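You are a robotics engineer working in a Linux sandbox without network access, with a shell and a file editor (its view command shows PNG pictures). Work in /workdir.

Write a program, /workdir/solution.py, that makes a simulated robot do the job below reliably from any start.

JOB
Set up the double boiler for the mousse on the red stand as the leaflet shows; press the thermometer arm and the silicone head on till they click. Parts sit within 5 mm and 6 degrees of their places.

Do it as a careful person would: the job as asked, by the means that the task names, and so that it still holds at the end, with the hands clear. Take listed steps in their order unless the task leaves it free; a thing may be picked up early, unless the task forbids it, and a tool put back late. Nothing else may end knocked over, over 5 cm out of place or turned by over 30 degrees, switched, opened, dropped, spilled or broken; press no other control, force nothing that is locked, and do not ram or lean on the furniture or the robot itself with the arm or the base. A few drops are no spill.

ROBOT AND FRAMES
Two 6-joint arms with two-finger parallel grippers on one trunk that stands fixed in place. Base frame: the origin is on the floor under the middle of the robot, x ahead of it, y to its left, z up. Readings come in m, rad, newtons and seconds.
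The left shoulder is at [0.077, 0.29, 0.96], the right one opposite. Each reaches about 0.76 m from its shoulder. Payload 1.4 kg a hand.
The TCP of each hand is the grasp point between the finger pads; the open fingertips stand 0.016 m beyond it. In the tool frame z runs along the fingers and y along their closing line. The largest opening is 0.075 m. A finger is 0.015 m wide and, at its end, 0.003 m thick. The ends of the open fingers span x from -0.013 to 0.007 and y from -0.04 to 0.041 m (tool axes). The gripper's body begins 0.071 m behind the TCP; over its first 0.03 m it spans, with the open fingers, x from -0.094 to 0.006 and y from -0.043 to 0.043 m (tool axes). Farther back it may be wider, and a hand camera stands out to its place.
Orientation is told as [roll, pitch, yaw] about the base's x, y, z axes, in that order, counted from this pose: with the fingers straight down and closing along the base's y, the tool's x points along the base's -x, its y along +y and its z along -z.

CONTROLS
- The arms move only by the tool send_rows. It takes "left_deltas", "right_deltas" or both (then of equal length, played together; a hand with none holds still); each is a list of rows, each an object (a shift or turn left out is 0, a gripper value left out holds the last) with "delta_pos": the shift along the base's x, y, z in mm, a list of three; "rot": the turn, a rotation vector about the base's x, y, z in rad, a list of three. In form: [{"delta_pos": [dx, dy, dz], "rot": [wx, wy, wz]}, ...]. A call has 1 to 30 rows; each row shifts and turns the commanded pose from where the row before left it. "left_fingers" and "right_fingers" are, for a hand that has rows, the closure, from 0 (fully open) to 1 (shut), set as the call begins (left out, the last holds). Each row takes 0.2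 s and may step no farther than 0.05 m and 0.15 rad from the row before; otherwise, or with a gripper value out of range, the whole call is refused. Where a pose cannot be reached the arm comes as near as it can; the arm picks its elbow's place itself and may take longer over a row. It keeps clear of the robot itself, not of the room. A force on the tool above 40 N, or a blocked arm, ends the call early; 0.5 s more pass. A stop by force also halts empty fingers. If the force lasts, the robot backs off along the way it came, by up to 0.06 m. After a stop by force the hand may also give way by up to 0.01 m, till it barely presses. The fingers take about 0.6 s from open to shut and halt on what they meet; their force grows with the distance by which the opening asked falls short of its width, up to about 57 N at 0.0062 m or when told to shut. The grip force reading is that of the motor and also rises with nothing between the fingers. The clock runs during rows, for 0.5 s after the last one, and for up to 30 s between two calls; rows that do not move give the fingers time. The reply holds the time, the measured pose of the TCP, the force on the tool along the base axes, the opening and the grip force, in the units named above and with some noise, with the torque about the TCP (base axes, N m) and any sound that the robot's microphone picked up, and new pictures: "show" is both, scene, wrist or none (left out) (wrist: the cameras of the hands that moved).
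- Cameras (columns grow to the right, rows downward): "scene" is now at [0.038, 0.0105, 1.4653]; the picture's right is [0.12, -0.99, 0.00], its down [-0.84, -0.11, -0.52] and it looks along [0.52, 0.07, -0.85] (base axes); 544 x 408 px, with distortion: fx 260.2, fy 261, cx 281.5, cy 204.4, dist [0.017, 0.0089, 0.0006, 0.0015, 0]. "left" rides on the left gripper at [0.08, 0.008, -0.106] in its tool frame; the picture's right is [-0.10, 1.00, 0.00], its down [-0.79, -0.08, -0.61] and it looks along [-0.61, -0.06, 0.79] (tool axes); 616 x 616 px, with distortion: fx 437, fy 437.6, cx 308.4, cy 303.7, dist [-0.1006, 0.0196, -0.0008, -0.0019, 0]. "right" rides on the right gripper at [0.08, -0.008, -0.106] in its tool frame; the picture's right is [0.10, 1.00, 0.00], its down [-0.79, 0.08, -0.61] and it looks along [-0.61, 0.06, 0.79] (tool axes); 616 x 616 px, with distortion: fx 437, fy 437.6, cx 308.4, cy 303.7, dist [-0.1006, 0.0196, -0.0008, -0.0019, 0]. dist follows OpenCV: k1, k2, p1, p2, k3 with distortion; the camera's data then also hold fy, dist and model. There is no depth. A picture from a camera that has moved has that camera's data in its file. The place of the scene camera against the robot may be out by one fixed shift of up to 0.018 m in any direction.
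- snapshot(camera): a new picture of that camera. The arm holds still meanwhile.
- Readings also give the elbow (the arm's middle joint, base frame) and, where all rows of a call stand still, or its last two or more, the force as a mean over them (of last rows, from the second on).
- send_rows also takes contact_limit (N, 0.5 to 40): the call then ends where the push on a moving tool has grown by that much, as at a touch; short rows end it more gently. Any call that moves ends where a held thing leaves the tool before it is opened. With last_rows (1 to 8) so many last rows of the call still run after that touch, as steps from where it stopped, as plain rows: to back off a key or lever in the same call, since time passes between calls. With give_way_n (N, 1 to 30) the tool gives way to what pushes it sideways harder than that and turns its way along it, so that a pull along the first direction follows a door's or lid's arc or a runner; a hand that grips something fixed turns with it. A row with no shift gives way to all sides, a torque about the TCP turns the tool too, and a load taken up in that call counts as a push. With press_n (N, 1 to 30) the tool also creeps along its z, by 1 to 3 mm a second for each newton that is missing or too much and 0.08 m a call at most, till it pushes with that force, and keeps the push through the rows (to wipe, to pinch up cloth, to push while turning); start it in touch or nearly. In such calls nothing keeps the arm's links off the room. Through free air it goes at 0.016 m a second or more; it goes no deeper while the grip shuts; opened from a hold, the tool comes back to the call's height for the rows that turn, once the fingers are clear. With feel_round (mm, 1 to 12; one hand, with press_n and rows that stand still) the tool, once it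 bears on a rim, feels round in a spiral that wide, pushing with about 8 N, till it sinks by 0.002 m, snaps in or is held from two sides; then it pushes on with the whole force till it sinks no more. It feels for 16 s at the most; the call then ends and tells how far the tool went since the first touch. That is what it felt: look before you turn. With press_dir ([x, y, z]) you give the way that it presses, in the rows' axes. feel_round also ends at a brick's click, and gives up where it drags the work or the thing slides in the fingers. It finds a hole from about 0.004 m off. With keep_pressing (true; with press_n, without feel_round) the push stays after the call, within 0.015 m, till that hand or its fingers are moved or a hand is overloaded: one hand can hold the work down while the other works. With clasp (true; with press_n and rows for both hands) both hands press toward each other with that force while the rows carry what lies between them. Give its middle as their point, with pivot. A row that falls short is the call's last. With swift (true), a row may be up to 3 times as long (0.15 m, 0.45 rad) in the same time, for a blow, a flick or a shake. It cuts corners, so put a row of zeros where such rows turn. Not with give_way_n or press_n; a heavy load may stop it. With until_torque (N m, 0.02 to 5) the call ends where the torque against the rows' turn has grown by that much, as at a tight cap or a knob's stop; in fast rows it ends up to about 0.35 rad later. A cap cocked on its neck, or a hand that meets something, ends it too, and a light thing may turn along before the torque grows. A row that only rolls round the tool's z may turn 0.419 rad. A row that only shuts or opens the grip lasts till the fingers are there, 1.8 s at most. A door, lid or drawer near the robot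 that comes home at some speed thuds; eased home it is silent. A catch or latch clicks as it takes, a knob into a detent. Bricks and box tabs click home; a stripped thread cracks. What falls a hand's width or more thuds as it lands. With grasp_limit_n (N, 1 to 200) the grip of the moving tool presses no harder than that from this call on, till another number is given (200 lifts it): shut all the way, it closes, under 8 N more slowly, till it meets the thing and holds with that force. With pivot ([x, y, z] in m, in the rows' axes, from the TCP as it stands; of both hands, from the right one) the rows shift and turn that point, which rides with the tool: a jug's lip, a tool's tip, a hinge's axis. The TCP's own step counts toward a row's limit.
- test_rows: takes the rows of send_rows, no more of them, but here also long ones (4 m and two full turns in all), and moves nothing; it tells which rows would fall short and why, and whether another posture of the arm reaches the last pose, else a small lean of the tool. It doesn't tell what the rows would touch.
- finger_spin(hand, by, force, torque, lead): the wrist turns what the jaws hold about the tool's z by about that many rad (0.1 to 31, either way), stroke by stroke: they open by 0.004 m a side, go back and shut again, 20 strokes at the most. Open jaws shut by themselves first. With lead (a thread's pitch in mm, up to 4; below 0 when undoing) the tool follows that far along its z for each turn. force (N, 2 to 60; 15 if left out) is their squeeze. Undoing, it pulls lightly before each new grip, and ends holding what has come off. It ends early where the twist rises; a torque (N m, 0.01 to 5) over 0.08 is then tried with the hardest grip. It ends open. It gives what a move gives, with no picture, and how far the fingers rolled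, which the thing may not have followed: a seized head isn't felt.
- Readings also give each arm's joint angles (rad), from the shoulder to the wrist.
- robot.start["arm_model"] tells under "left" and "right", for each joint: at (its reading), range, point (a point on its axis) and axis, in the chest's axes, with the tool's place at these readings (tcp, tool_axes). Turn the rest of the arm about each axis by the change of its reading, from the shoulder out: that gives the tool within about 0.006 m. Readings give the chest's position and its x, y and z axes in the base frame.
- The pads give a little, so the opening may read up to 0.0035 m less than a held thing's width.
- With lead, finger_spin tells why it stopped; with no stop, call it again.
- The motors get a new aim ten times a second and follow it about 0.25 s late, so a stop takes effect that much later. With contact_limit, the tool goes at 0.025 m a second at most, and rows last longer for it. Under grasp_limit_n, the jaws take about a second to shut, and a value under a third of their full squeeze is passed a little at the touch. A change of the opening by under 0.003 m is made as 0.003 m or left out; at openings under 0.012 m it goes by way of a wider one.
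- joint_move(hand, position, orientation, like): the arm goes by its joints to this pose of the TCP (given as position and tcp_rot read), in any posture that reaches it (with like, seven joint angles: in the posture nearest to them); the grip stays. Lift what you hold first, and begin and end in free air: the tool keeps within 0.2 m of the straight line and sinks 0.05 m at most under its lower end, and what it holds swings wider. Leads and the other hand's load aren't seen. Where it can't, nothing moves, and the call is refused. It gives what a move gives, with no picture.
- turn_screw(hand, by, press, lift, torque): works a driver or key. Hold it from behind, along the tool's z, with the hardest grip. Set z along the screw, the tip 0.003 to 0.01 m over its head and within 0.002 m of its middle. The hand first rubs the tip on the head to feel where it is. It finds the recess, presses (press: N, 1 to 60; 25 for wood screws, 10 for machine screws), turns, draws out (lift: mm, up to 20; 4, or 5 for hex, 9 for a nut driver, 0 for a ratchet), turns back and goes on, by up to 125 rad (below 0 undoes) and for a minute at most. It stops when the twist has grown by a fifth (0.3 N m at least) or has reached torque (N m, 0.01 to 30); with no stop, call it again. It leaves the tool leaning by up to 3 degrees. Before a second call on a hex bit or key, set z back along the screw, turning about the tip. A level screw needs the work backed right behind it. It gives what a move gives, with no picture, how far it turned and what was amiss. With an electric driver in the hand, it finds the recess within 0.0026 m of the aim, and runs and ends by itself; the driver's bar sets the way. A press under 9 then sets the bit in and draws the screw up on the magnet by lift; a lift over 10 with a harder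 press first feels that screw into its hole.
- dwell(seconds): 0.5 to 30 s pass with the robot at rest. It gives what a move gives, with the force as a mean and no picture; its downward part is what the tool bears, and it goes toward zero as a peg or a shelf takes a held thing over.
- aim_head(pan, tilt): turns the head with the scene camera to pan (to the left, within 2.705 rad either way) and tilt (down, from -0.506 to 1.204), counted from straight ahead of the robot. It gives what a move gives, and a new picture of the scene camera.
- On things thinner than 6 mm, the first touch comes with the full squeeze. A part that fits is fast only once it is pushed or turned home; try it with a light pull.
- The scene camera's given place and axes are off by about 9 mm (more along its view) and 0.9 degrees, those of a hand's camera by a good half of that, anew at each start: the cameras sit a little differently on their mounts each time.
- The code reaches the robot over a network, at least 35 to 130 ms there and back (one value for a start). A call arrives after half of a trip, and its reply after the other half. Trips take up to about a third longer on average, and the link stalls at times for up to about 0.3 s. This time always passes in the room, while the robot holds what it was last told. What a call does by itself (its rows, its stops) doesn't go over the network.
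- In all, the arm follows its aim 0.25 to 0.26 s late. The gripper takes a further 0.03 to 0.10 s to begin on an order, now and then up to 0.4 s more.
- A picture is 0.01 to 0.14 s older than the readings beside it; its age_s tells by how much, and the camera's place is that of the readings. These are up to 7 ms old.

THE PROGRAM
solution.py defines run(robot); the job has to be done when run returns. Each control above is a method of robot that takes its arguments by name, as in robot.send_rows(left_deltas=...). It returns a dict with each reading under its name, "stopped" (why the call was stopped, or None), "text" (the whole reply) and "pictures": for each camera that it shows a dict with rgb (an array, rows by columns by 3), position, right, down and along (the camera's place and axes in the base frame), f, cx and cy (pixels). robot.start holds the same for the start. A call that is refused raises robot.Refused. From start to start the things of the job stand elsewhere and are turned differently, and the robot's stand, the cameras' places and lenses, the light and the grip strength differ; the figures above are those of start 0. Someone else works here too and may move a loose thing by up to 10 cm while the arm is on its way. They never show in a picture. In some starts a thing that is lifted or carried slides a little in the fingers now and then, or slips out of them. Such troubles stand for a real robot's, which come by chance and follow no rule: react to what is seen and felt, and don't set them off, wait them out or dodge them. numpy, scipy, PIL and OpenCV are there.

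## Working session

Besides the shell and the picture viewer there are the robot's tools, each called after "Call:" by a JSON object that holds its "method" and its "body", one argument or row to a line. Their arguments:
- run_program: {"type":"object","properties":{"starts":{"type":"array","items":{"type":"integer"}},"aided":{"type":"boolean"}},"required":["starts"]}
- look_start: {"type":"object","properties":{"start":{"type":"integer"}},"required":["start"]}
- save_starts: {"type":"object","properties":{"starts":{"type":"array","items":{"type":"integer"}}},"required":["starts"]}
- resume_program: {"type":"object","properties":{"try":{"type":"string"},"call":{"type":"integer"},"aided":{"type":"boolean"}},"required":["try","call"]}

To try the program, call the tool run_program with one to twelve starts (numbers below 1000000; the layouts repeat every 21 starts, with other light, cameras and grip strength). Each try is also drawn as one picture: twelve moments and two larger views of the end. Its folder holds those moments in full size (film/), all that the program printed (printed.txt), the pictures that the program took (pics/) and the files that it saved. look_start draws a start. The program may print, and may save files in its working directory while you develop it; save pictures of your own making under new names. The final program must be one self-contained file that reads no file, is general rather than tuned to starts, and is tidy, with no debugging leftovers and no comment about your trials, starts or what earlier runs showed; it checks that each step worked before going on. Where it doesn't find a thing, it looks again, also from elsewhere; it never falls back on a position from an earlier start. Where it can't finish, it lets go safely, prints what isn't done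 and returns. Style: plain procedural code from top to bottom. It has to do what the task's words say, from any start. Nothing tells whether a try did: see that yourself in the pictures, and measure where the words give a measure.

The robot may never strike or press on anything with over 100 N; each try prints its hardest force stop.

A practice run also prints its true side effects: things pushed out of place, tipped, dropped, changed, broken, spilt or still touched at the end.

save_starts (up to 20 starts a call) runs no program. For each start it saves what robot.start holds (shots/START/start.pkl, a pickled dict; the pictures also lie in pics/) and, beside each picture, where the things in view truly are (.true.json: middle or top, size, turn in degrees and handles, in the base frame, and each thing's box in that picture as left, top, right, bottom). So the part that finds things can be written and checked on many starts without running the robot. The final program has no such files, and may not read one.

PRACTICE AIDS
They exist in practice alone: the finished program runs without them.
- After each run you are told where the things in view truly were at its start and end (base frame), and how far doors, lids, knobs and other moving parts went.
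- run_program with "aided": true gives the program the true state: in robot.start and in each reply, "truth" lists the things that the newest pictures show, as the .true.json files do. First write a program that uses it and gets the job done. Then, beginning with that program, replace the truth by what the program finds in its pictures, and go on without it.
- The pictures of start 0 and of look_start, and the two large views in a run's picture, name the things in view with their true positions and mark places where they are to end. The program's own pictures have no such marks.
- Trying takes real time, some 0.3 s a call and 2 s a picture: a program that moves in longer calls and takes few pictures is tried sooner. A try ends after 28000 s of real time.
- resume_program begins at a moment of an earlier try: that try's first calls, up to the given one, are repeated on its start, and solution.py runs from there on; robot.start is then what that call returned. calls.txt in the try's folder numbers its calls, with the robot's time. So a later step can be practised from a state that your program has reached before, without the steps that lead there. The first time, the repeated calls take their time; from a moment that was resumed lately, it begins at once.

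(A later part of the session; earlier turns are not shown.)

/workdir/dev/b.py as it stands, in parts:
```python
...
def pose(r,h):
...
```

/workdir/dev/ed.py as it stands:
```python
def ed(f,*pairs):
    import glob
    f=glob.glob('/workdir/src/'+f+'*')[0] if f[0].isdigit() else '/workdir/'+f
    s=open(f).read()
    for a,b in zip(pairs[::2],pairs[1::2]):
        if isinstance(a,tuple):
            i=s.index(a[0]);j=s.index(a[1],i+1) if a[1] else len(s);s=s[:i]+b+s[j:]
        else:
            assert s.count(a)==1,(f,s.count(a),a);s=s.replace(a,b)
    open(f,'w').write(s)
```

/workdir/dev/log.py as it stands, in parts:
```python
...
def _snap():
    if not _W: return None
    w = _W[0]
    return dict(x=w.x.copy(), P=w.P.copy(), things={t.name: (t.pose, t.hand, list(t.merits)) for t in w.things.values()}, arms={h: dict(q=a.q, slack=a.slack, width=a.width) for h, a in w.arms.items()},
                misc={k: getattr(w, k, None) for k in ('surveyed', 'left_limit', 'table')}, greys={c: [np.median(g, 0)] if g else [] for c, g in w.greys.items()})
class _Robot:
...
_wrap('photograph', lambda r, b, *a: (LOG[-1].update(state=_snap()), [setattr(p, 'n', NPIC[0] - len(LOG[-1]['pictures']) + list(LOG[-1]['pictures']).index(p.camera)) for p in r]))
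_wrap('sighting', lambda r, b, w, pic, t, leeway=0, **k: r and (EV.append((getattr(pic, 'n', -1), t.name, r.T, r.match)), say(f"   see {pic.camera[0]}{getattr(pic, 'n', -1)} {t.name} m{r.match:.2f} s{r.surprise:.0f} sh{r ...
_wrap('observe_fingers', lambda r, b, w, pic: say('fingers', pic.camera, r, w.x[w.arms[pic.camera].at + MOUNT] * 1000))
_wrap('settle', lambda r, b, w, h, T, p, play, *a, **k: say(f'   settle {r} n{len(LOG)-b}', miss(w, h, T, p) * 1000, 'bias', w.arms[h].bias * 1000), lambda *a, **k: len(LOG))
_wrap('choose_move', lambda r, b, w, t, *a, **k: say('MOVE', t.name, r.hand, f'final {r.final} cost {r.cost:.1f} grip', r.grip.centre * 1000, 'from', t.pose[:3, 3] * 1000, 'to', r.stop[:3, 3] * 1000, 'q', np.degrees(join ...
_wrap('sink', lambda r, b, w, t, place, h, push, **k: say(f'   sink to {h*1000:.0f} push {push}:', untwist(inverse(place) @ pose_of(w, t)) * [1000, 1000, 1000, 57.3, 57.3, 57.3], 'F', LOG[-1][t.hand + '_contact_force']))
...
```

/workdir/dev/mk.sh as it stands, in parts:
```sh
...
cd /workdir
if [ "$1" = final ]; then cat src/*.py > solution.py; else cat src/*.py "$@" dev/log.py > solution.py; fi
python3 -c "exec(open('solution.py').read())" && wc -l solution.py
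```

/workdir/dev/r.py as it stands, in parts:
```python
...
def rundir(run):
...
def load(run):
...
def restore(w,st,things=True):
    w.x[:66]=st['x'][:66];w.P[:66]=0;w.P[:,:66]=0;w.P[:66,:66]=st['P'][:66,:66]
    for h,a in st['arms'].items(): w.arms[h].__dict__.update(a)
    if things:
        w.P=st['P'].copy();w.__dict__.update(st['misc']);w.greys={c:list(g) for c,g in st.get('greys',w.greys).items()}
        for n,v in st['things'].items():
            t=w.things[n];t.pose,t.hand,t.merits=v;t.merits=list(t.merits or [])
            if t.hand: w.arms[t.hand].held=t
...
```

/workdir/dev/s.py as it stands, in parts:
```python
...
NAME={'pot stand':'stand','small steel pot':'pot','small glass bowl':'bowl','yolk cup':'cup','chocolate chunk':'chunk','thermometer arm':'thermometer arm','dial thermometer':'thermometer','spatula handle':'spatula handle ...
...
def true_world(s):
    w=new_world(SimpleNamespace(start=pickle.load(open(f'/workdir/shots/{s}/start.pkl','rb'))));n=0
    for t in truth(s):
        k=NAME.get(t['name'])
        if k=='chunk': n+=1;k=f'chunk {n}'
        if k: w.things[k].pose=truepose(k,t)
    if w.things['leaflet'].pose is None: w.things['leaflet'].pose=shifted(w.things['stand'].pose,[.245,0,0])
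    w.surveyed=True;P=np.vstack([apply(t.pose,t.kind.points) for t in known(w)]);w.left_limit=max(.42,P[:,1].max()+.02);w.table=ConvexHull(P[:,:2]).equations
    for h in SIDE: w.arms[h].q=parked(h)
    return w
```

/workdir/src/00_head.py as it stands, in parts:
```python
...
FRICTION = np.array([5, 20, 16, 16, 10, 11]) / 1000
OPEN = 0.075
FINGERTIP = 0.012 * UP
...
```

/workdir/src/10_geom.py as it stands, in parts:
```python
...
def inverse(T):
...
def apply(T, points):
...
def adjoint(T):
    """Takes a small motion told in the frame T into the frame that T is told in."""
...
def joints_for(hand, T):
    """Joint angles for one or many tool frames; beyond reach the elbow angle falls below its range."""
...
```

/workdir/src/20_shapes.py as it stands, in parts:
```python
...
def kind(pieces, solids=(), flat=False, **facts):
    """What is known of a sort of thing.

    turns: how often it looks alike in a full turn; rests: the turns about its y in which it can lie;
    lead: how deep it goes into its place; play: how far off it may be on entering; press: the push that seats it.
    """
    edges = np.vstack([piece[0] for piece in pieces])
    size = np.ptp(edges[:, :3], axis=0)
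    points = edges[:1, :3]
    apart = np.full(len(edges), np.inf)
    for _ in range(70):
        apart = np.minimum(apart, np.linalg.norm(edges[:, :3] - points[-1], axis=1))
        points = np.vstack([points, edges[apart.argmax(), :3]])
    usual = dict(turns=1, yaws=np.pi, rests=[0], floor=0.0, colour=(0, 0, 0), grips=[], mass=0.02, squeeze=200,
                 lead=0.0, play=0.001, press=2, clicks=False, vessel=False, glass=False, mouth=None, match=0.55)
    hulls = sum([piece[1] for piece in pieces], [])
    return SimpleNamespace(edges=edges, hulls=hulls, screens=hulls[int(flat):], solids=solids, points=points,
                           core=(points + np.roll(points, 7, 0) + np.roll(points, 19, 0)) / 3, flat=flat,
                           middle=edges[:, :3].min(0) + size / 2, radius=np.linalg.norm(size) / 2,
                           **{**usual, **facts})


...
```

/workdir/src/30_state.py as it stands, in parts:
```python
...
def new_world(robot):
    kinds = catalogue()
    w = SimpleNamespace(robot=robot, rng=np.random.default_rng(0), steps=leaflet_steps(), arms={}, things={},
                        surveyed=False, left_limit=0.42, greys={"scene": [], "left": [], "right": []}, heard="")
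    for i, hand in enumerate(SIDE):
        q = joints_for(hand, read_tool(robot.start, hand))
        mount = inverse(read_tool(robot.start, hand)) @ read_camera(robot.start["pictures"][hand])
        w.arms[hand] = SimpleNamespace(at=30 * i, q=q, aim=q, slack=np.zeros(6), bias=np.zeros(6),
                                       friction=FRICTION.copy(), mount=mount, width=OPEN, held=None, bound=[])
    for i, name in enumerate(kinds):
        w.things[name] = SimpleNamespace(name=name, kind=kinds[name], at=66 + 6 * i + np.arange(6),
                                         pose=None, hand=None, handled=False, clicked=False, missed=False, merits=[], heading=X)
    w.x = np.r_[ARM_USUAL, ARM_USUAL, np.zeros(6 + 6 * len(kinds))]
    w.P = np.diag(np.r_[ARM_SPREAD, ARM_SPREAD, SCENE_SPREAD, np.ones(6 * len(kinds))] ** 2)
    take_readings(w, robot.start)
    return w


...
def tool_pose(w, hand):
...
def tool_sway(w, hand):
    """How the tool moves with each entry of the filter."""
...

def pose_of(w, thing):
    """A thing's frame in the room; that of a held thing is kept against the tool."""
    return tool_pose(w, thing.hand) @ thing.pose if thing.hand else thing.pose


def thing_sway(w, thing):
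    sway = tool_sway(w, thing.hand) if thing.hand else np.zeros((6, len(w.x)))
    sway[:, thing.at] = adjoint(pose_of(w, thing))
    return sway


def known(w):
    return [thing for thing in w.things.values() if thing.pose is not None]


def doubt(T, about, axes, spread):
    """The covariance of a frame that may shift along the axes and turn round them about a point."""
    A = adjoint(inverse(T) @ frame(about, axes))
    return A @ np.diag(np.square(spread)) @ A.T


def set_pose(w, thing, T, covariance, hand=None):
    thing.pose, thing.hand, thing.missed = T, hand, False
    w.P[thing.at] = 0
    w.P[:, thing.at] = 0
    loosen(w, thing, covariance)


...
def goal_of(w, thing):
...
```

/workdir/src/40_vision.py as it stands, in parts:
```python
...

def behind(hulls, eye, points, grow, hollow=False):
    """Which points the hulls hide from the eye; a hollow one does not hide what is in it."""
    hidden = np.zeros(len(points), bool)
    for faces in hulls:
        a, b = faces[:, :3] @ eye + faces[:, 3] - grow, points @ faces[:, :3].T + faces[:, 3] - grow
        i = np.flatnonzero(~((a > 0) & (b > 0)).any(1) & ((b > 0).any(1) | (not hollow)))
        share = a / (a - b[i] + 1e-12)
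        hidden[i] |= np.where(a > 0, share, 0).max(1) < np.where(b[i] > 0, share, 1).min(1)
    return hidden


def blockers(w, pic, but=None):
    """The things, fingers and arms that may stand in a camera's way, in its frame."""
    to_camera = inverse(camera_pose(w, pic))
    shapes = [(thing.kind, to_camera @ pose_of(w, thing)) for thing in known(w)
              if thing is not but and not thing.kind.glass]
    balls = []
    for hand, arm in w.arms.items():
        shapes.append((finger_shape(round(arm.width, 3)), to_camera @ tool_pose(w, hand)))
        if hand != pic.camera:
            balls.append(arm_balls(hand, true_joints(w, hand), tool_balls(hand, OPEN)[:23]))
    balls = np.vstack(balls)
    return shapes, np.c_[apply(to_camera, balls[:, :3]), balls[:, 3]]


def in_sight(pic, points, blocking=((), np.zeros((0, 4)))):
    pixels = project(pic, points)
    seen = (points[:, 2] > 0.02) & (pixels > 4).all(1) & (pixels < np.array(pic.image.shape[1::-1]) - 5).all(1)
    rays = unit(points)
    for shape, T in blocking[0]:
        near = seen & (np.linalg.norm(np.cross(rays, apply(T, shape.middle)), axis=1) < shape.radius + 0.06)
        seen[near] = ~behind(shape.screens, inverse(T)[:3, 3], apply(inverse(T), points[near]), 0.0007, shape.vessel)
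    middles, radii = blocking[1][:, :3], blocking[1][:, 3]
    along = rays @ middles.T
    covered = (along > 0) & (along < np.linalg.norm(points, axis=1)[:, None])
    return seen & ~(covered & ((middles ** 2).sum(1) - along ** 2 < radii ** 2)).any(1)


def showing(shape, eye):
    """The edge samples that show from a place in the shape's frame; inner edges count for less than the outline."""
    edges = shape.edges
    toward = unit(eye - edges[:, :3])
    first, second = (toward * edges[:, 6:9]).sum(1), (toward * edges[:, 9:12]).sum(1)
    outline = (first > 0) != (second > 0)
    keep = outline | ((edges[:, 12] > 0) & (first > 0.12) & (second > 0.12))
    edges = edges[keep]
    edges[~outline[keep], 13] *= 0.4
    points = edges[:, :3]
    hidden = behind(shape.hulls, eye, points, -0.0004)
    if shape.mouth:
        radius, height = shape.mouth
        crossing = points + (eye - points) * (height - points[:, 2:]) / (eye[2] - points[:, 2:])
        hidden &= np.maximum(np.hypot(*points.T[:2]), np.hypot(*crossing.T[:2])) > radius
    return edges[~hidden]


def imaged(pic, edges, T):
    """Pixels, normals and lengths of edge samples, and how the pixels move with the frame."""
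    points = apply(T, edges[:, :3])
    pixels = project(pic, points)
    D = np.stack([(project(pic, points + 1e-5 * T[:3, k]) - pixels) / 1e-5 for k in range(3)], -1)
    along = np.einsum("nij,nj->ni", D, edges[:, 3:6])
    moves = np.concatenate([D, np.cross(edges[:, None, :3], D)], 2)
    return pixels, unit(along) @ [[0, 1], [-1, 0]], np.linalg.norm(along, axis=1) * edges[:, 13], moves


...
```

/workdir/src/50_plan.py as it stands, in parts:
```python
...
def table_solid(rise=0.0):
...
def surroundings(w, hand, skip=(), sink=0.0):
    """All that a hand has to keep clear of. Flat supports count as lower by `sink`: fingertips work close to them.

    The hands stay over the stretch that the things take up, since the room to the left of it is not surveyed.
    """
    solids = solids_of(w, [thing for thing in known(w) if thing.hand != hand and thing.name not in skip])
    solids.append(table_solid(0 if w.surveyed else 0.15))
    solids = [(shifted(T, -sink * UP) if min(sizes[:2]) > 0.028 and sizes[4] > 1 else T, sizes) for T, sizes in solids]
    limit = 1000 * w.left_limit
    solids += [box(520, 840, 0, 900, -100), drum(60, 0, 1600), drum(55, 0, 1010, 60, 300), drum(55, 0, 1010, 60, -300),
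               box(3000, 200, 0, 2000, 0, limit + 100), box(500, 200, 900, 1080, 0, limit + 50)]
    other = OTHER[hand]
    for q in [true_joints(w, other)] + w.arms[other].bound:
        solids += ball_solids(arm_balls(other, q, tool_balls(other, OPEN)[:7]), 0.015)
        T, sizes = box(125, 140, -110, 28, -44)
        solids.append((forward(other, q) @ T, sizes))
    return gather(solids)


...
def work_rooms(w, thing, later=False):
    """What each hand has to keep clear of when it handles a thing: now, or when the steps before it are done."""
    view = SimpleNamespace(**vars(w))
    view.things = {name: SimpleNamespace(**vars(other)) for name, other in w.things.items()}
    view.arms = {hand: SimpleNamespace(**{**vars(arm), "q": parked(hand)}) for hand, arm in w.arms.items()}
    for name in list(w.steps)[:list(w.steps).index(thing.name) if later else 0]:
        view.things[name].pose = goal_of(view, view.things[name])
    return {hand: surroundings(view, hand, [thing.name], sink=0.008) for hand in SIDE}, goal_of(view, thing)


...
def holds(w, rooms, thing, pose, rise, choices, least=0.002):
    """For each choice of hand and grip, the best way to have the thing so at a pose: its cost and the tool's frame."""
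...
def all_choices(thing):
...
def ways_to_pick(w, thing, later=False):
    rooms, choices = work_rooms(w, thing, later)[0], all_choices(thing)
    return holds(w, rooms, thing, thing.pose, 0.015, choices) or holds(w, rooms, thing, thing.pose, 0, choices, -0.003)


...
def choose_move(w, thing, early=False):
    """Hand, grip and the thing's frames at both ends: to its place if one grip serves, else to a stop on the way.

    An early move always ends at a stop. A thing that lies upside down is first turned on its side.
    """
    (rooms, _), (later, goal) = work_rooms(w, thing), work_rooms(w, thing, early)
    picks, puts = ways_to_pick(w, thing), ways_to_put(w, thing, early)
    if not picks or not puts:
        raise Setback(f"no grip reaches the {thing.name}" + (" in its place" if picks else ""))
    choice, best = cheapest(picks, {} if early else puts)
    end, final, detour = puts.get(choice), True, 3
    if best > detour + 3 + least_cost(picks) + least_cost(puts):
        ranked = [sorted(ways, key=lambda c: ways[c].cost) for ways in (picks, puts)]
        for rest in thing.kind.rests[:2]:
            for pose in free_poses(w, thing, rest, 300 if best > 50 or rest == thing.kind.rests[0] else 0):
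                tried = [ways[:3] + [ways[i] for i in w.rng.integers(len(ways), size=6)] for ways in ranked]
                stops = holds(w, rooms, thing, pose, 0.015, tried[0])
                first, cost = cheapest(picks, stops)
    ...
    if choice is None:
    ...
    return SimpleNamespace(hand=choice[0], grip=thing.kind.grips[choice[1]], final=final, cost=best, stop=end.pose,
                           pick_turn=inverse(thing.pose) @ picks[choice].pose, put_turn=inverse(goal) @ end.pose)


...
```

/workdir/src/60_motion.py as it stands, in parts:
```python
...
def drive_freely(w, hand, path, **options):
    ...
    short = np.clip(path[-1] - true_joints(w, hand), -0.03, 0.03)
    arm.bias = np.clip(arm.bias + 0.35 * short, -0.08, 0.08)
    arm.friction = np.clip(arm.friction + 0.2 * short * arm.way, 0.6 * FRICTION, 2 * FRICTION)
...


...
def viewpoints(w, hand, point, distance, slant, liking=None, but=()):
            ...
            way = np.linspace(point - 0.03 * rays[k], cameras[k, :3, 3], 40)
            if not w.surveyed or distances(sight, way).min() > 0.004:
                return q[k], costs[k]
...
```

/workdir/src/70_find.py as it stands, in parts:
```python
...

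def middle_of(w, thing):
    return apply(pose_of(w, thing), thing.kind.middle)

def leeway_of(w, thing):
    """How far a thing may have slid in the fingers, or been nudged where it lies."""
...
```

View /workdir/dev/v.jpg

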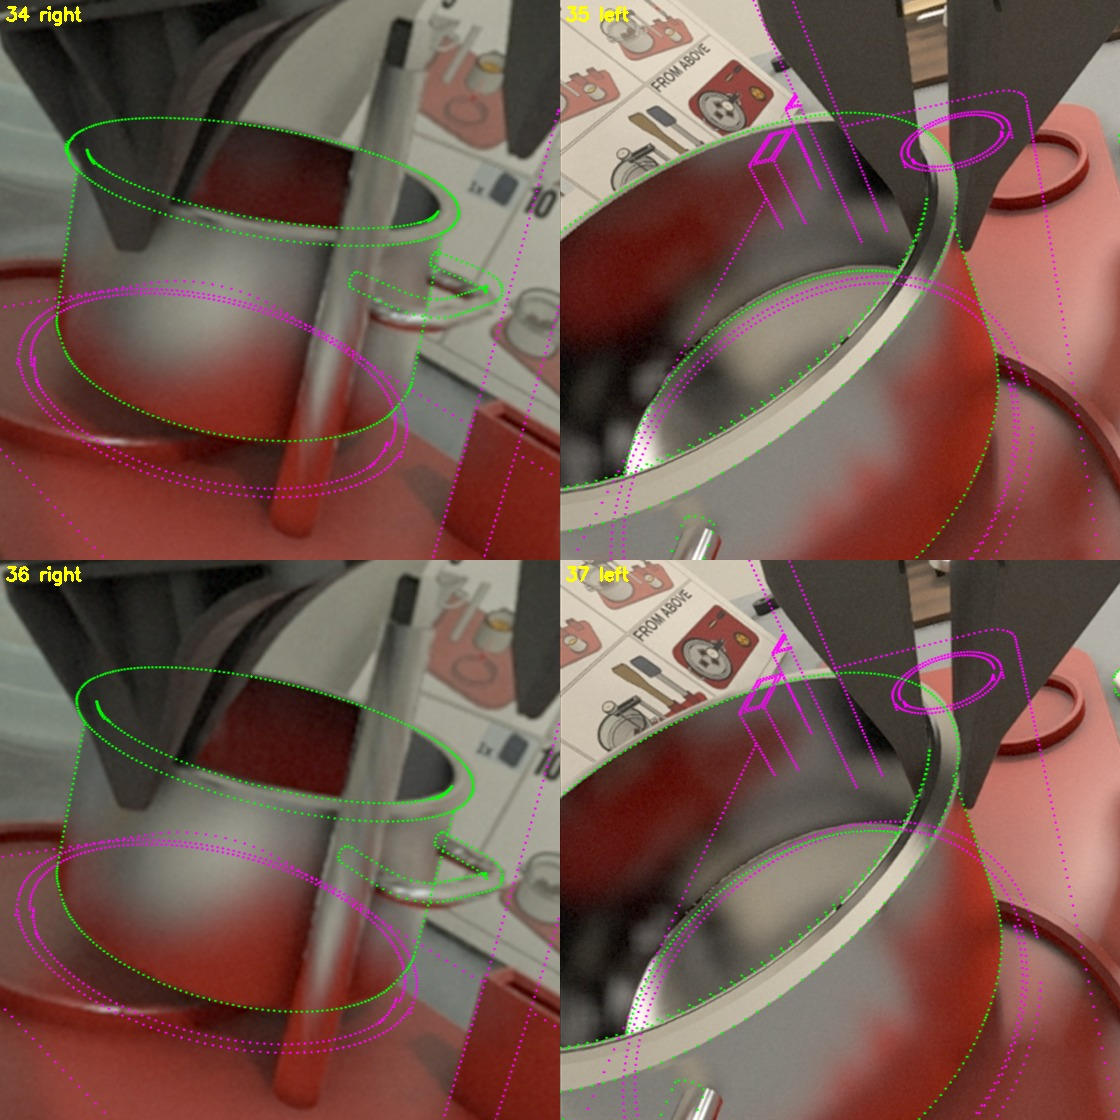

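```bash
cd /workdir/dev && cat > m1.py <<'E'
# when did things truly move (aided runs)
from r import *
for run in sys.argv[1:]:
    D=load(run);last={};print('==',run)
    for i,e in enumerate(D['log']):
        seen={}
        for t in e.get('truth') or []:
            n=NAME.get(t['name'])
            if not n or n=='chunk': continue
            v=np.r_[np.array(t['centre'])*1000,t['yaw'],t['tilt']]
            if n in last and (np.linalg.norm((v-last[n][0])[:3])>4 or abs(v[3]-last[n][0][3])>3) and (n in('stand','rest','platter','leaflet') or 'all' in run or not last[n][2]):
                print(n,'calls',last[n][1],'-',i,'t',round(e['t']),last[n][0].round(),'->',v.round());last[n]=(v,i,True)
            last[n]=(v,i,last.get(n,[0,0,False])[2])
E
python3 m1.py 16_6 16_0 16_3 13_1 13_2 | cut -c1-170; grep -n "stand" ../runs/016_start6/trace.txt | sed -n 14,32p | cut -c1-140; sed -n 54,68p ../runs/016_start6/calls.txt | cut -c1-150
```

```text
== 16_6
stand calls 54 - 55 t 209 [603. 102. 821. -92.   0.] -> [599. 159. 821. -91.   0.]
pot calls 62 - 63 t 221 [440. 441. 776.  32.   0.] -> [440. 440. 803.  32.   3.]
stand calls 73 - 74 t 243 [598. 159. 821. -91.   0.] -> [579. 146. 821. -93.   0.]
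stand calls 74 - 75 t 244 [579. 146. 821. -93.   0.] -> [573. 142. 821. -93.   0.]
stand calls 360 - 361 t 714 [570. 142. 822. -94.   0.] -> [561. 145. 821. -92.   0.]
stand calls 365 - 366 t 723 [564. 146. 822. -93.   0.] -> [573. 144. 822. -94.   0.]
stand calls 375 - 376 t 738 [573. 144. 821. -94.   0.] -> [576. 141. 821. -94.   0.]
stand calls 393 - 394 t 757 [576. 139. 822. -95.   0.] -> [582. 133. 821. -95.   0.]
stand calls 421 - 422 t 787 [582. 131. 821. -97.   0.] -> [577. 132. 822. -97.   0.]
stand calls 424 - 425 t 792 [575. 132. 822. -98.   0.] -> [ 583.  122.  822. -101.    0.]
stand calls 434 - 435 t 806 [ 585.  119.  822. -103.    1.] -> [ 582.  105.  823. -108.    1.]
stand calls 443 - 444 t 818 [ 582.  105.  822. -108.    1.] -> [ 579.  109.  821. -106.    0.]
stand calls 479 - 480 t 861 [ 577.  110.  821. -107.    0.] -> [ 569.  102.  821. -108.    0.]
platter calls 479 - 480 t 861 [426. 109. 744. -83.   0.] -> [420. 110. 744. -87.   0.]
stand calls 484 - 485 t 872 [ 569.  102.  821. -109.    0.] -> [ 536.   75.  821. -113.    0.]
platter calls 484 - 485 t 872 [420. 110. 744. -87.   0.] -> [404. 111. 744. -97.   0.]
stand calls 513 - 514 t 954 [ 539.   81.  821. -111.    0.] -> [526. 117. 821. -93.   0.]
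cup calls 513 - 514 t 954 [ 405.  280.  761. -171.    0.] -> [ 400.  282.  761. -166.    0.]
platter calls 513 - 514 t 954 [404. 111. 744. -98.   0.] -> [ 388.  120.  744. -103.    0.]
stand calls 514 - 515 t 956 [526. 117. 821. -93.   0.] -> [545. 136. 822. -82.   0.]
stand calls 515 - 516 t 957 [545. 136. 822. -82.   0.] -> [559. 149. 833. -74.   4.]
stand calls 516 - 517 t 959 [559. 149. 833. -74.   4.] -> [570. 155. 841. -68.   7.]
stand calls 518 - 519 t 962 [570. 155. 841. -68.   7.] -> [574. 145. 821. -68.   0.]
stand calls 598 - 599 t 1128 [573. 143. 821. -68.   0.] -> [569. 138. 821. -68.   0.]
== 16_0
pot calls 54 - 55 t 188 [444. 349. 776. 135.   0.] -> [439. 349. 806. 135.   1.]
bowl calls 80 - 81 t 232 [710. 371. 773. -85.   0.] -> [707. 372. 796. -85.   3.]
== 16_3
pot calls 81 - 82 t 278 [400. 393. 776. -95.   0.] -> [402. 393. 807. -95.   1.]
bowl calls 109 - 110 t 328 [623. 362. 773. -90.   0.] -> [619. 362. 799. -90.   3.]
spatula handle calls 187 - 188 t 498 [ 504. -302.  769.  -84.   90.] -> [ 478. -304.  768.  -87.   92.]
beech spatula calls 254 - 255 t 643 [ 510. -359.  763.  -84.   90.] -> [ 514. -358.  763.  -84.   90.]
== 13_1
pot calls 49 - 50 t 112 [364. 305. 776.  77.   0.] -> [371. 300. 794.  77.  13.]
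bowl calls 76 - 77 t 156 [ 583.  265.  773. -171.    0.] -> [ 578.  253.  773. -169.    0.]
cup calls 163 - 164 t 321 [316. 132. 761.  33.   0.] -> [316. 131. 790.  33.   0.]
thermometer arm calls 186 - 187 t 358 [ 435. -329.  755. -173.    0.] -> [ 436. -329.  790. -173.    1.]
spatula handle calls 239 - 240 t 454 [ 410. -402.  765.  -83.   90.] -> [ 412. -402.  797.  -83.   90.]
silicone head calls 267 - 268 t 500 [ 336. -339.  765.  -83.   90.] -> [ 337. -339.  799.  -83.   90.]
beech spatula calls 296 - 297 t 547 [ 413. -462.  763.  -84.   90.] -> [ 411. -462.  798.  -84.   90.]
== 13_2
pot calls 49 - 50 t 105 [321. 340. 776.  76.   0.] -> [329. 338. 797.  75.  12.]
bowl calls 74 - 75 t 150 [ 721.  348.  774. -137.    2.] -> [ 714.  349.  787. -137.    5.]
leaflet calls 76 - 77 t 156 [733. -28. 873. -91.   0.] -> [735. -41. 873. -91.   0.]
cup calls 172 - 173 t 328 [307. 159. 761. 128.   0.] -> [306. 156. 786. 128.   1.]
thermometer arm calls 195 - 196 t 369 [ 662. -328.  747. -136.    0.] -> [ 662. -328.  780. -136.    0.]
leaflet calls 197 - 198 t 375 [735. -41. 873. -91.   0.] -> [583. 103. 846. -81.  86.]
leaflet calls 205 - 206 t 385 [588. 104. 843. -82.  87.] -> [593. 104. 841. -83.  88.]
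leaflet calls 212 - 213 t 395 [595. 104. 840. -83.  88.] -> [608. 104. 836. -85.  90.]
leaflet calls 227 - 228 t 419 [610. 104. 835. -85.  91.] -> [663.  92. 828. -92.  99.]
leaflet calls 233 - 234 t 427 [665.  91. 833. -93. 100.] -> [674.  78. 854. -94. 105.]
leaflet calls 237 - 238 t 431 [674.  76. 858. -94. 106.] -> [674.  73. 863. -93. 106.]
leaflet calls 238 - 239 t 434 [674.  73. 863. -93. 106.] -> [681.  73. 844. -92. 105.]
thermometer calls 239 - 240 t 436 [ 463. -250.  755.  141.   85.] -> [ 460. -253.  791.  141.   85.]
leaflet calls 239 - 240 t 436 [681.  73. 844. -92. 105.] -> [677.  80. 818. -88.  98.]
spatula handle calls 264 - 265 t 482 [ 422. -342.  764.  -90.   90.] -> [ 421. -342.  800.  -90.   90.]
silicone head calls 299 - 300 t 544 [ 357. -270.  765.  -91.   90.] -> [ 355. -270.  801.  -91.   90.]
beech spatula calls 327 - 328 t 590 [ 417. -402.  763.  -91.   90.] -> [ 416. -402.  795.  -91.   90.]
22:[23 t65 p9]    see l9 stand m0.87 s1 sh0.68 wide [-2.4 -1.4 -2.3] [ 0.2  0.3 -0.1]
77:[25 t86 p10]    see l10 stand m0.82 s5 sh0.20  [ 0.3 -3.3  0.7] [-0.3 -0.1 -0.2]
78:[25 t86 p10]    see l10 stand m0.93 s0 sh0.20 wide [ 1.8 -4.4 -0.5] [-0.3 -0.6  0.1]
116:[27 t100 p11]    see l11 stand m0.91 s4 sh0.17  [ 1.6 -3.3  0.3] [-0.3 -0.1  0.2]
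138:[29 t109 p12]    see l12 stand m0.87 s6 sh0.69  [-3.5  1.1  1.5] [ 0.6  1.  -0.6]
139:[29 t109 p12]    see l12 stand m0.87 s1 sh0.68 wide [-3.6  1.1  1.8] [ 0.7  1.1 -0.6]
154:[31 t118 p13]    see l13 stand m0.77 s11 sh0.45  [2.  3.5 2.4] [ 0.1 -0.4  0.3]
155:[31 t118 p13]    see l13 stand m0.86 s1 sh0.44 wide [2.8 4.  1.5] [-0.4 -0.4 -0.3]
201:[33 t131 p14]    see r14 stand m0.81 s1 sh0.24  [ 2.2 -0.1 -0. ] [-0.  -0.3  0.1]
202:[33 t131 p14]    see r14 stand m0.84 s0 sh0.24 wide [2.3 0.5 0. ] [ 0.3 -0.4  0.6]
263:[37 t150 p16]    see r16 stand m0.77 s9 sh0.77  [-0.5 -1.5  0.2] [0.6 0.1 0.3]
264:[37 t150 p16]    see r16 stand m0.78 s0 sh0.77 wide [-0.7 -1.4  0.1] [0.7 0.1 0.6]
278:[39 t156 p17]    see l17 stand m0.85 s4 sh0.73  [0.8 2.5 0.5] [ 0.1 -0.1  0.2]
279:[39 t156 p17]    see l17 stand m0.85 s0 sh0.72 wide [0.9 2.5 0.4] [-0.1 -0.2  0.1]
298:[41 t163 p18]    see l18 stand m0.85 s2 sh0.41  [-1.8 -0.6 -0.5] [-0.   0.1 -0.1]
299:[41 t163 p18]    see l18 stand m0.87 s1 sh0.41 wide [-1.  -1.8 -1.6] [-0.8 -0.3 -0.7]
313:[43 t168 p19]    see r19 stand m0.81 s5 sh0.39  [ 0.2 -2.9 -2.9] [-0.2 -0.   0. ]
314:[43 t168 p19]    see r19 stand m0.81 s1 sh0.38 wide [-1.3 -3.1 -1.5] [0.2 0.  0.7]
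335:[45 t173 p20]    see r20 stand m0.77 s1 sh0.67  [-1.2  0.9  0.1] [0.2 0.2 0.1]
54 203.6 s send_rows
55 209.2 s send_rows
56 209.9 s send_rows
57 211.5 s send_rows
58 212.2 s send_rows
59 213.4 s send_rows
60 215.5 s send_rows
61 216.5 s send_rows
62 218.6 s send_rows
63 220.6 s send_rows
64 221.4 s send_rows
65 226.9 s send_rows
66 230.1 s send_rows
67 230.9 s send_rows
68 233.3 s send_rows
```

```bash
cd /workdir/dev
python3 - <<'E'
from s import *
import re
for s in range(21):
    w=true_world(s);R=inverse(w.things['rest'].pose);S=inverse(w.things['stand'].pose);t=w.things['thermometer']
    f=lambda M,t:(apply(M,middle_of(w,t))*1000).round().astype(int).tolist() if t.pose is not None else None
    print(s,'th/rest',f(R,t),t.pose is not None and round(np.degrees(np.arccos(t.pose[2,2]))),'arm/rest',f(R,w.things['thermometer arm']),'ch/stand',[f(S,w.things[f'chunk {i}']) for i in (1,2,3)])
B=[]
for r in ['013_start1','013_start2','016_start0','016_start3']:
    for l in open(f'../runs/{r}/trace.txt'):
        if 'bias' in l: B.append([float(x) for x in l.split('bias')[1].strip(' []\n').split()])
print(np.percentile(np.abs(B),[50,90,100],axis=0))
E
python3 r.py 16_3 "[14,15,16]" 3 450 raw
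```

```text
0 th/rest [34, 141, 18] 81 arm/rest [-159, 164, 7] ch/stand [[-218, -69, 8], [-206, -10, 12], [-164, -140, 12]]
1 th/rest [135, 57, 15] 84 arm/rest [26, 63, 15] ch/stand [[-146, 22, 16], [-157, 104, 12], [-134, -139, 8]]
2 th/rest [37, 82, 15] 84 arm/rest [233, 11, 7] ch/stand [[-150, -140, 8], [-163, 57, 16], [-183, -27, 13]]
3 th/rest [22, 48, 19] 80 arm/rest [-173, 69, 7] ch/stand [[-125, -155, 8], [121, 84, 8], [-191, 32, 13]]
4 th/rest [133, 41, 15] 75 arm/rest [25, 62, 15] ch/stand [[-129, -164, 8], [-132, 151, 8], [-159, 106, 16]]
5 th/rest None False arm/rest [26, 62, 15] ch/stand [[-149, 88, 13], [-163, -19, 16], [-157, -165, 8]]
6 th/rest [13, 18, 68] 154 arm/rest [223, -82, 7] ch/stand [[-137, 141, 8], [-210, -137, 8], [-197, 33, 16]]
7 th/rest [33, 71, 19] 80 arm/rest [220, 61, 7] ch/stand [[119, 77, 8], [-136, -178, 8], [-180, 147, 8]]
8 th/rest [131, 67, 15] 75 arm/rest [27, 63, 15] ch/stand [[-211, 301, 8], [-129, -197, 8], [-143, -136, 8]]
9 th/rest [131, 17, 15] 75 arm/rest [-204, 271, 15] ch/stand [[-148, 47, 16], [-188, -50, 12], [-149, -214, 8]]
10 th/rest [239, 49, 11] 80 arm/rest [25, 64, 15] ch/stand [[-200, -51, 13], [-203, 103, 16], [-216, -113, 8]]
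11 th/rest [57, 106, 19] 80 arm/rest [159, -21, 11] ch/stand [[-127, -19, 16], [-144, -145, 8], [-204, 123, 8]]
12 th/rest [125, 27, 15] 84 arm/rest [-152, 194, 12] ch/stand [[-225, 105, 8], [-134, 198, 8], [-217, 3, 8]]
13 th/rest [140, 45, 15] 75 arm/rest [-154, 235, 15] ch/stand [[-182, 337, 8], [-158, -120, 8], [-141, 84, 16]]
14 th/rest [110, -39, 18] 79 arm/rest [-114, 159, 7] ch/stand [[22, 227, 8], [-192, 170, 8], [-225, -8, 15]]
15 th/rest [139, -14, 15] 84 arm/rest [8, 73, 15] ch/stand [[-217, -143, 8], [-163, 99, 16], [-215, -63, 12]]
16 th/rest [114, -11, 25] 65 arm/rest [-169, 79, 7] ch/stand [[120, 88, 8], [-141, 27, 16], [-189, 57, 16]]
17 th/rest [134, 16, 19] 80 arm/rest [-157, -2, 7] ch/stand [[-189, 116, 16], [-161, -22, 16], [-228, 16, 8]]
18 th/rest [52, 94, 15] 75 arm/rest [288, 68, 7] ch/stand [[-185, -223, 8], [-208, -23, 13], [-131, -170, 8]]
19 th/rest [108, 68, 68] 0 arm/rest [20, -137, 7] ch/stand [[-139, -153, 8], [-192, -169, 8], [-204, 109, 8]]
20 th/rest [186, -106, 57] 180 arm/rest [25, 63, 15] ch/stand [[-140, -129, 14], [-151, -183, 8], [-209, -87, 8]]
[[ 1.3   5.35  3.3   5.55  1.9   1.4 ]
 [ 5.05  9.98 11.08 15.24  9.81  8.6 ]
 [ 8.5  26.   33.   20.1  17.8  11.8 ]]
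```

View /workdir/dev/v.jpg

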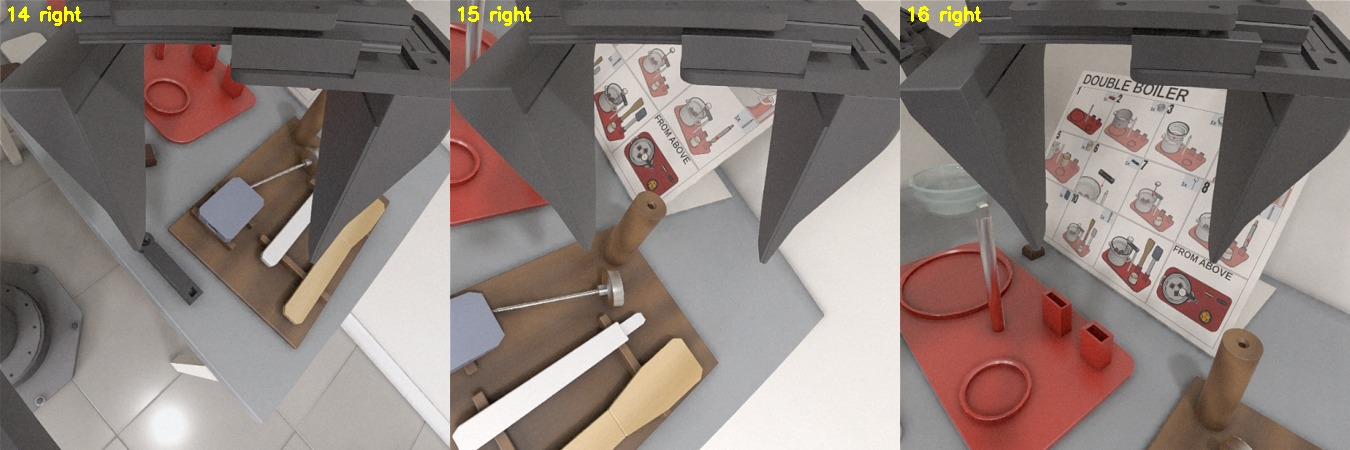

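```bash
cd /workdir/dev && cat > st.py <<'E'
# match statistics by thing and share: st.py RUN.. (after first MOVE)
import sys,re,collections,numpy as np
from r import rundir
S=collections.defaultdict(dict)
for r in sys.argv[1:]:
    on=False
    for l in open(rundir(r)+'/trace.txt'):
        on|='MOVE' in l
        if 'MISSED' in l and r.startswith('16'): break
        m=re.search(r'see (\w)(\d+) ([a-z ]+?)( \d)? m([\d.]+)(?: w[-\d.]+)? s(\d+) sh([\d.]+)',l)
        if m and on:
            k=(r,m[1]+m[2],m[4]);v=(float(m[5]),float(m[7]))
            S[m[3]][k]=max(S[m[3]].get(k,v),v)
for n,d in S.items():
    a=np.array(list(d.values()));print(n,len(a),'pct',np.percentile(a[:,0],[2,10,50]).round(2),[(k[0],k[1],*v) for k,v in d.items() if v[0]<.55][:8])
E
python3 st.py 13_1 16_0 16_3 | cut -c1-330
```

```text
stand 53 pct [0.56 0.62 0.79] [('16_3', 'l26', 0.52, 0.17)]
pot 31 pct [0.52 0.61 0.68] [('16_0', 'r35', 0.5, 0.73), ('16_3', 'l42', 0.54, 0.41)]
platter 24 pct [0.67 0.7  0.94] []
bowl 18 pct [0.62 0.64 0.74] []
rest 11 pct [0.57 0.62 0.71] []
chunk 14 pct [0.35 0.74 0.86] [('16_3', 'r54', 0.22, 0.25)]
```

```bash
cd /workdir && cp -r src /tmp/src_016 && cd dev && python3 - <<'E'
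from ed import ed
ed('00','OPEN = 0.075','MOST_BIAS = np.array([12, 25, 30, 40, 35, 30]) / 1000\nOPEN = 0.075')
ed('20','screens=hulls[int(flat):],','screens=hulls[:1] if "mouth" in facts else hulls[int(flat):],\n                          ')
ed('30','surveyed=False, left_limit','clutter=0.15, left_limit',
 '''pose=None, hand=None, handled=False, clicked=False, missed=False, merits=[], heading=X)''',
 '''pose=None, hand=None, on_stand=False, missed=False, merits=[], heading=X,
                                         handled=False, clicked=False, puts=0)''',
 ('def pose_of','def doubt'),'''def pose_of(w, thing):
    """A thing's frame in the room. It is kept against the tool that holds it or the stand that bears it."""
    if thing.hand:
        return tool_pose(w, thing.hand) @ thing.pose
    return w.things["stand"].pose @ thing.pose if thing.on_stand else thing.pose


def middle_of(w, thing):
    return apply(pose_of(w, thing), thing.kind.middle)


def thing_sway(w, thing):
    sway = tool_sway(w, thing.hand) if thing.hand else np.zeros((6, len(w.x)))
    for moved in [thing] + [w.things["stand"]] * thing.on_stand:
        sway[:, moved.at] = adjoint(pose_of(w, moved))
    return sway


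def known(w):
    return [thing for thing in w.things.values()
            if thing.pose is not None and not (thing.on_stand and w.things["stand"].pose is None)]


''',
 '''    thing.pose, thing.hand, thing.missed = T, hand, False
''','''    thing.pose, thing.hand, thing.on_stand, thing.missed = T, hand, False, False
    if thing.name in w.steps and not hand:
        on_stand = inverse(w.things["stand"].pose) @ T
        if (np.abs(apply(on_stand, thing.kind.middle)[:2]) < [0.08, 0.165]).all():
            thing.pose, thing.on_stand = on_stand, True
''')
ed('40',('def behind','def blockers'),'''def behind(hulls, eye, points, grow, mouth=None):
    """Which points the hulls hide from the eye; a mouth (radius, height) lets it look inside."""
    hidden = np.zeros(len(points), bool)
    for faces in hulls:
        a, b = faces[:, :3] @ eye + faces[:, 3] - grow, points @ faces[:, :3].T + faces[:, 3] - grow
        i = np.flatnonzero(~((a > 0) & (b > 0)).any(1))
        share = a / (a - b[i] + 1e-12)
        hidden[i] |= np.where(a > 0, share, 0).max(1) < np.where(b[i] > 0, share, 1).min(1)
    if mouth:
        crossing = points + (eye - points) * (mouth[1] - points[:, 2:]) / (eye[2] - points[:, 2:])
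        hidden &= (np.maximum(np.hypot(*points.T[:2]), np.hypot(*crossing.T[:2])) > mouth[0]) | (points[:, 2] < 0.002)
    return hidden


''',
 '''    shapes = [(thing.kind, to_camera @ pose_of(w, thing)) for thing in known(w)
              if thing is not but and not thing.kind.glass]
''','''    shapes = [(thing.kind, to_camera @ pose_of(w, thing), None if but and but.kind.glass else thing.kind.mouth)
              for thing in known(w) if thing is not but and not thing.kind.glass]
''','to_camera @ tool_pose(w, hand)))','to_camera @ tool_pose(w, hand), None))',
 'for shape, T in blocking[0]','for shape, T, mouth in blocking[0]','0.0007, shape.vessel)','0.0007, mouth)',
 ('    points = edges[:, :3]\n    hidden = behind','\n\ndef imaged'),'    return edges[~behind(shape.hulls, eye, edges[:, :3], -0.0004, shape.mouth)]\n')
ed('50','table_solid(0 if w.surveyed else 0.15)','table_solid(w.clutter)',
 'view.things[name].pose = goal_of(view, view.things[name])','view.things[name].pose, view.things[name].on_stand = goal_of(view, view.things[name]), False',
 '''    rooms, choices = work_rooms(w, thing, later)[0], all_choices(thing)
    return holds(w, rooms, thing, thing.pose, 0.015, choices) or holds(w, rooms, thing, thing.pose, 0, choices, -0.003)''',
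 '''    rooms, pose, choices = work_rooms(w, thing, later)[0], pose_of(w, thing), all_choices(thing)
    return holds(w, rooms, thing, pose, 0.015, choices) or holds(w, rooms, thing, pose, 0, choices, -0.003)''',
 'pick_turn=inverse(thing.pose) @ picks[choice].pose, put_turn','pick_turn=inverse(pose_of(w, thing)) @ picks[choice].pose,\n                           put_turn')
ed('60','arm.bias + 0.35 * short, -0.08, 0.08)','arm.bias + 0.35 * short, -MOST_BIAS, MOST_BIAS)',
 'if not w.surveyed or distances','if w.clutter or distances')
ed('70',('def middle_of','def leeway_of'),'')
ed('dev/log.py',"(t.pose, t.hand, list(t.merits))","(t.pose, t.hand, list(t.merits), {k: getattr(t, k) for k in ('on_stand', 'missed', 'handled', 'clicked', 'puts', 'heading')})","'surveyed', 'left_limit'","'clutter', 'centre', 'steps', 'left_limit'"," m{r.match:.2f} s"," m{r.match:.2f} w{r.weakest:.2f} s",
 "'from', t.pose[:3, 3]","'from', pose_of(w, t)[:3, 3]","joints_for(r.hand, t.pose @","joints_for(r.hand, pose_of(w, t) @")
ed('dev/r.py',"t.pose,t.hand,t.merits=v;","t.pose,t.hand,t.merits=v[:3];t.__dict__.update(v[3] if v[3:] else {});")
ed('dev/s.py',"w.surveyed=True","w.clutter=0")
E
cat f1.py
```

```text
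from r import *
import s as S
ov=lambda p,pic:overlay(p,pic.camera,[(t.name,inverse(camera_pose(w,pic))@t.pose,1) for t in known(w)],size=616 if pic.camera!='scene' else 1100)[:616,-616-250*(pic.camera=='scene'):][:,:616]
for run in sys.argv[1:]:
    D=load(run);w=world_at(D,D['pics'][0][0]['state']);W=true_world(int(run.split('_')[1])%21);t0=time.time()
    stand,leaflet,*others=w.things.values();pic=study(shot(D['pics'][0][2]),'scene')
    spot(w,pic,stand,least=.5);note_grey(w,pic);spot(w,pic,leaflet,least=.5);print(run,'scene',round(time.time()-t0),[(untwist(inverse(W.things[t.name].pose)@t.pose)*1000).round() for t in known(w)])
    ims=[ov(D['pics'][0][2],pic)]
    restore(w,D['pics'][16][0]['state'],False);stand.pose=D['pics'][16][0]['state']['things']['stand'][0];set_pose(w,stand,stand.pose,np.eye(6)*1e-6)
    for i in ([1,2,3,4,9,10,11,12,5,6,7,8,13,14,15,16] if run=='12_0' else range(1,17)):
        r,c,p=D['pics'][i];take_readings(w,r);pic=study(shot(p),c)
        for h,a in r['state']['arms'].items(): w.arms[h].slack=a['slack']
        if len(w.greys[c])<1 or i in ([1,2,3,4,9,10,11,12] if run=='12_0' else range(1,9)): observe(w,pic,stand);note_grey(w,pic);continue
        b={t.name for t in known(w)};t0=time.time();take_stock(w,pic,others);a={t.name for t in known(w)};print(' ',i,round(time.time()-t0),end='');ims.append(ov(p,pic))
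    pickle.dump(ims,open('/tmp/ims'+run,'wb'))
    G=W.things['stand'].pose@inverse(stand.pose)
    print([(t.name[:3]+t.name[-3:],' '.join('%d'%(100*m) for m in t.merits),min([((apply(G,middle_of(w,t))-middle_of(W,u))*1000).round().astype(int).tolist() for u in known(W) if u.name[:5]==t.name[:5] and len(u.name)==len(t.name)],key=np.linalg.norm,default=None)) for t in known(w)])
```

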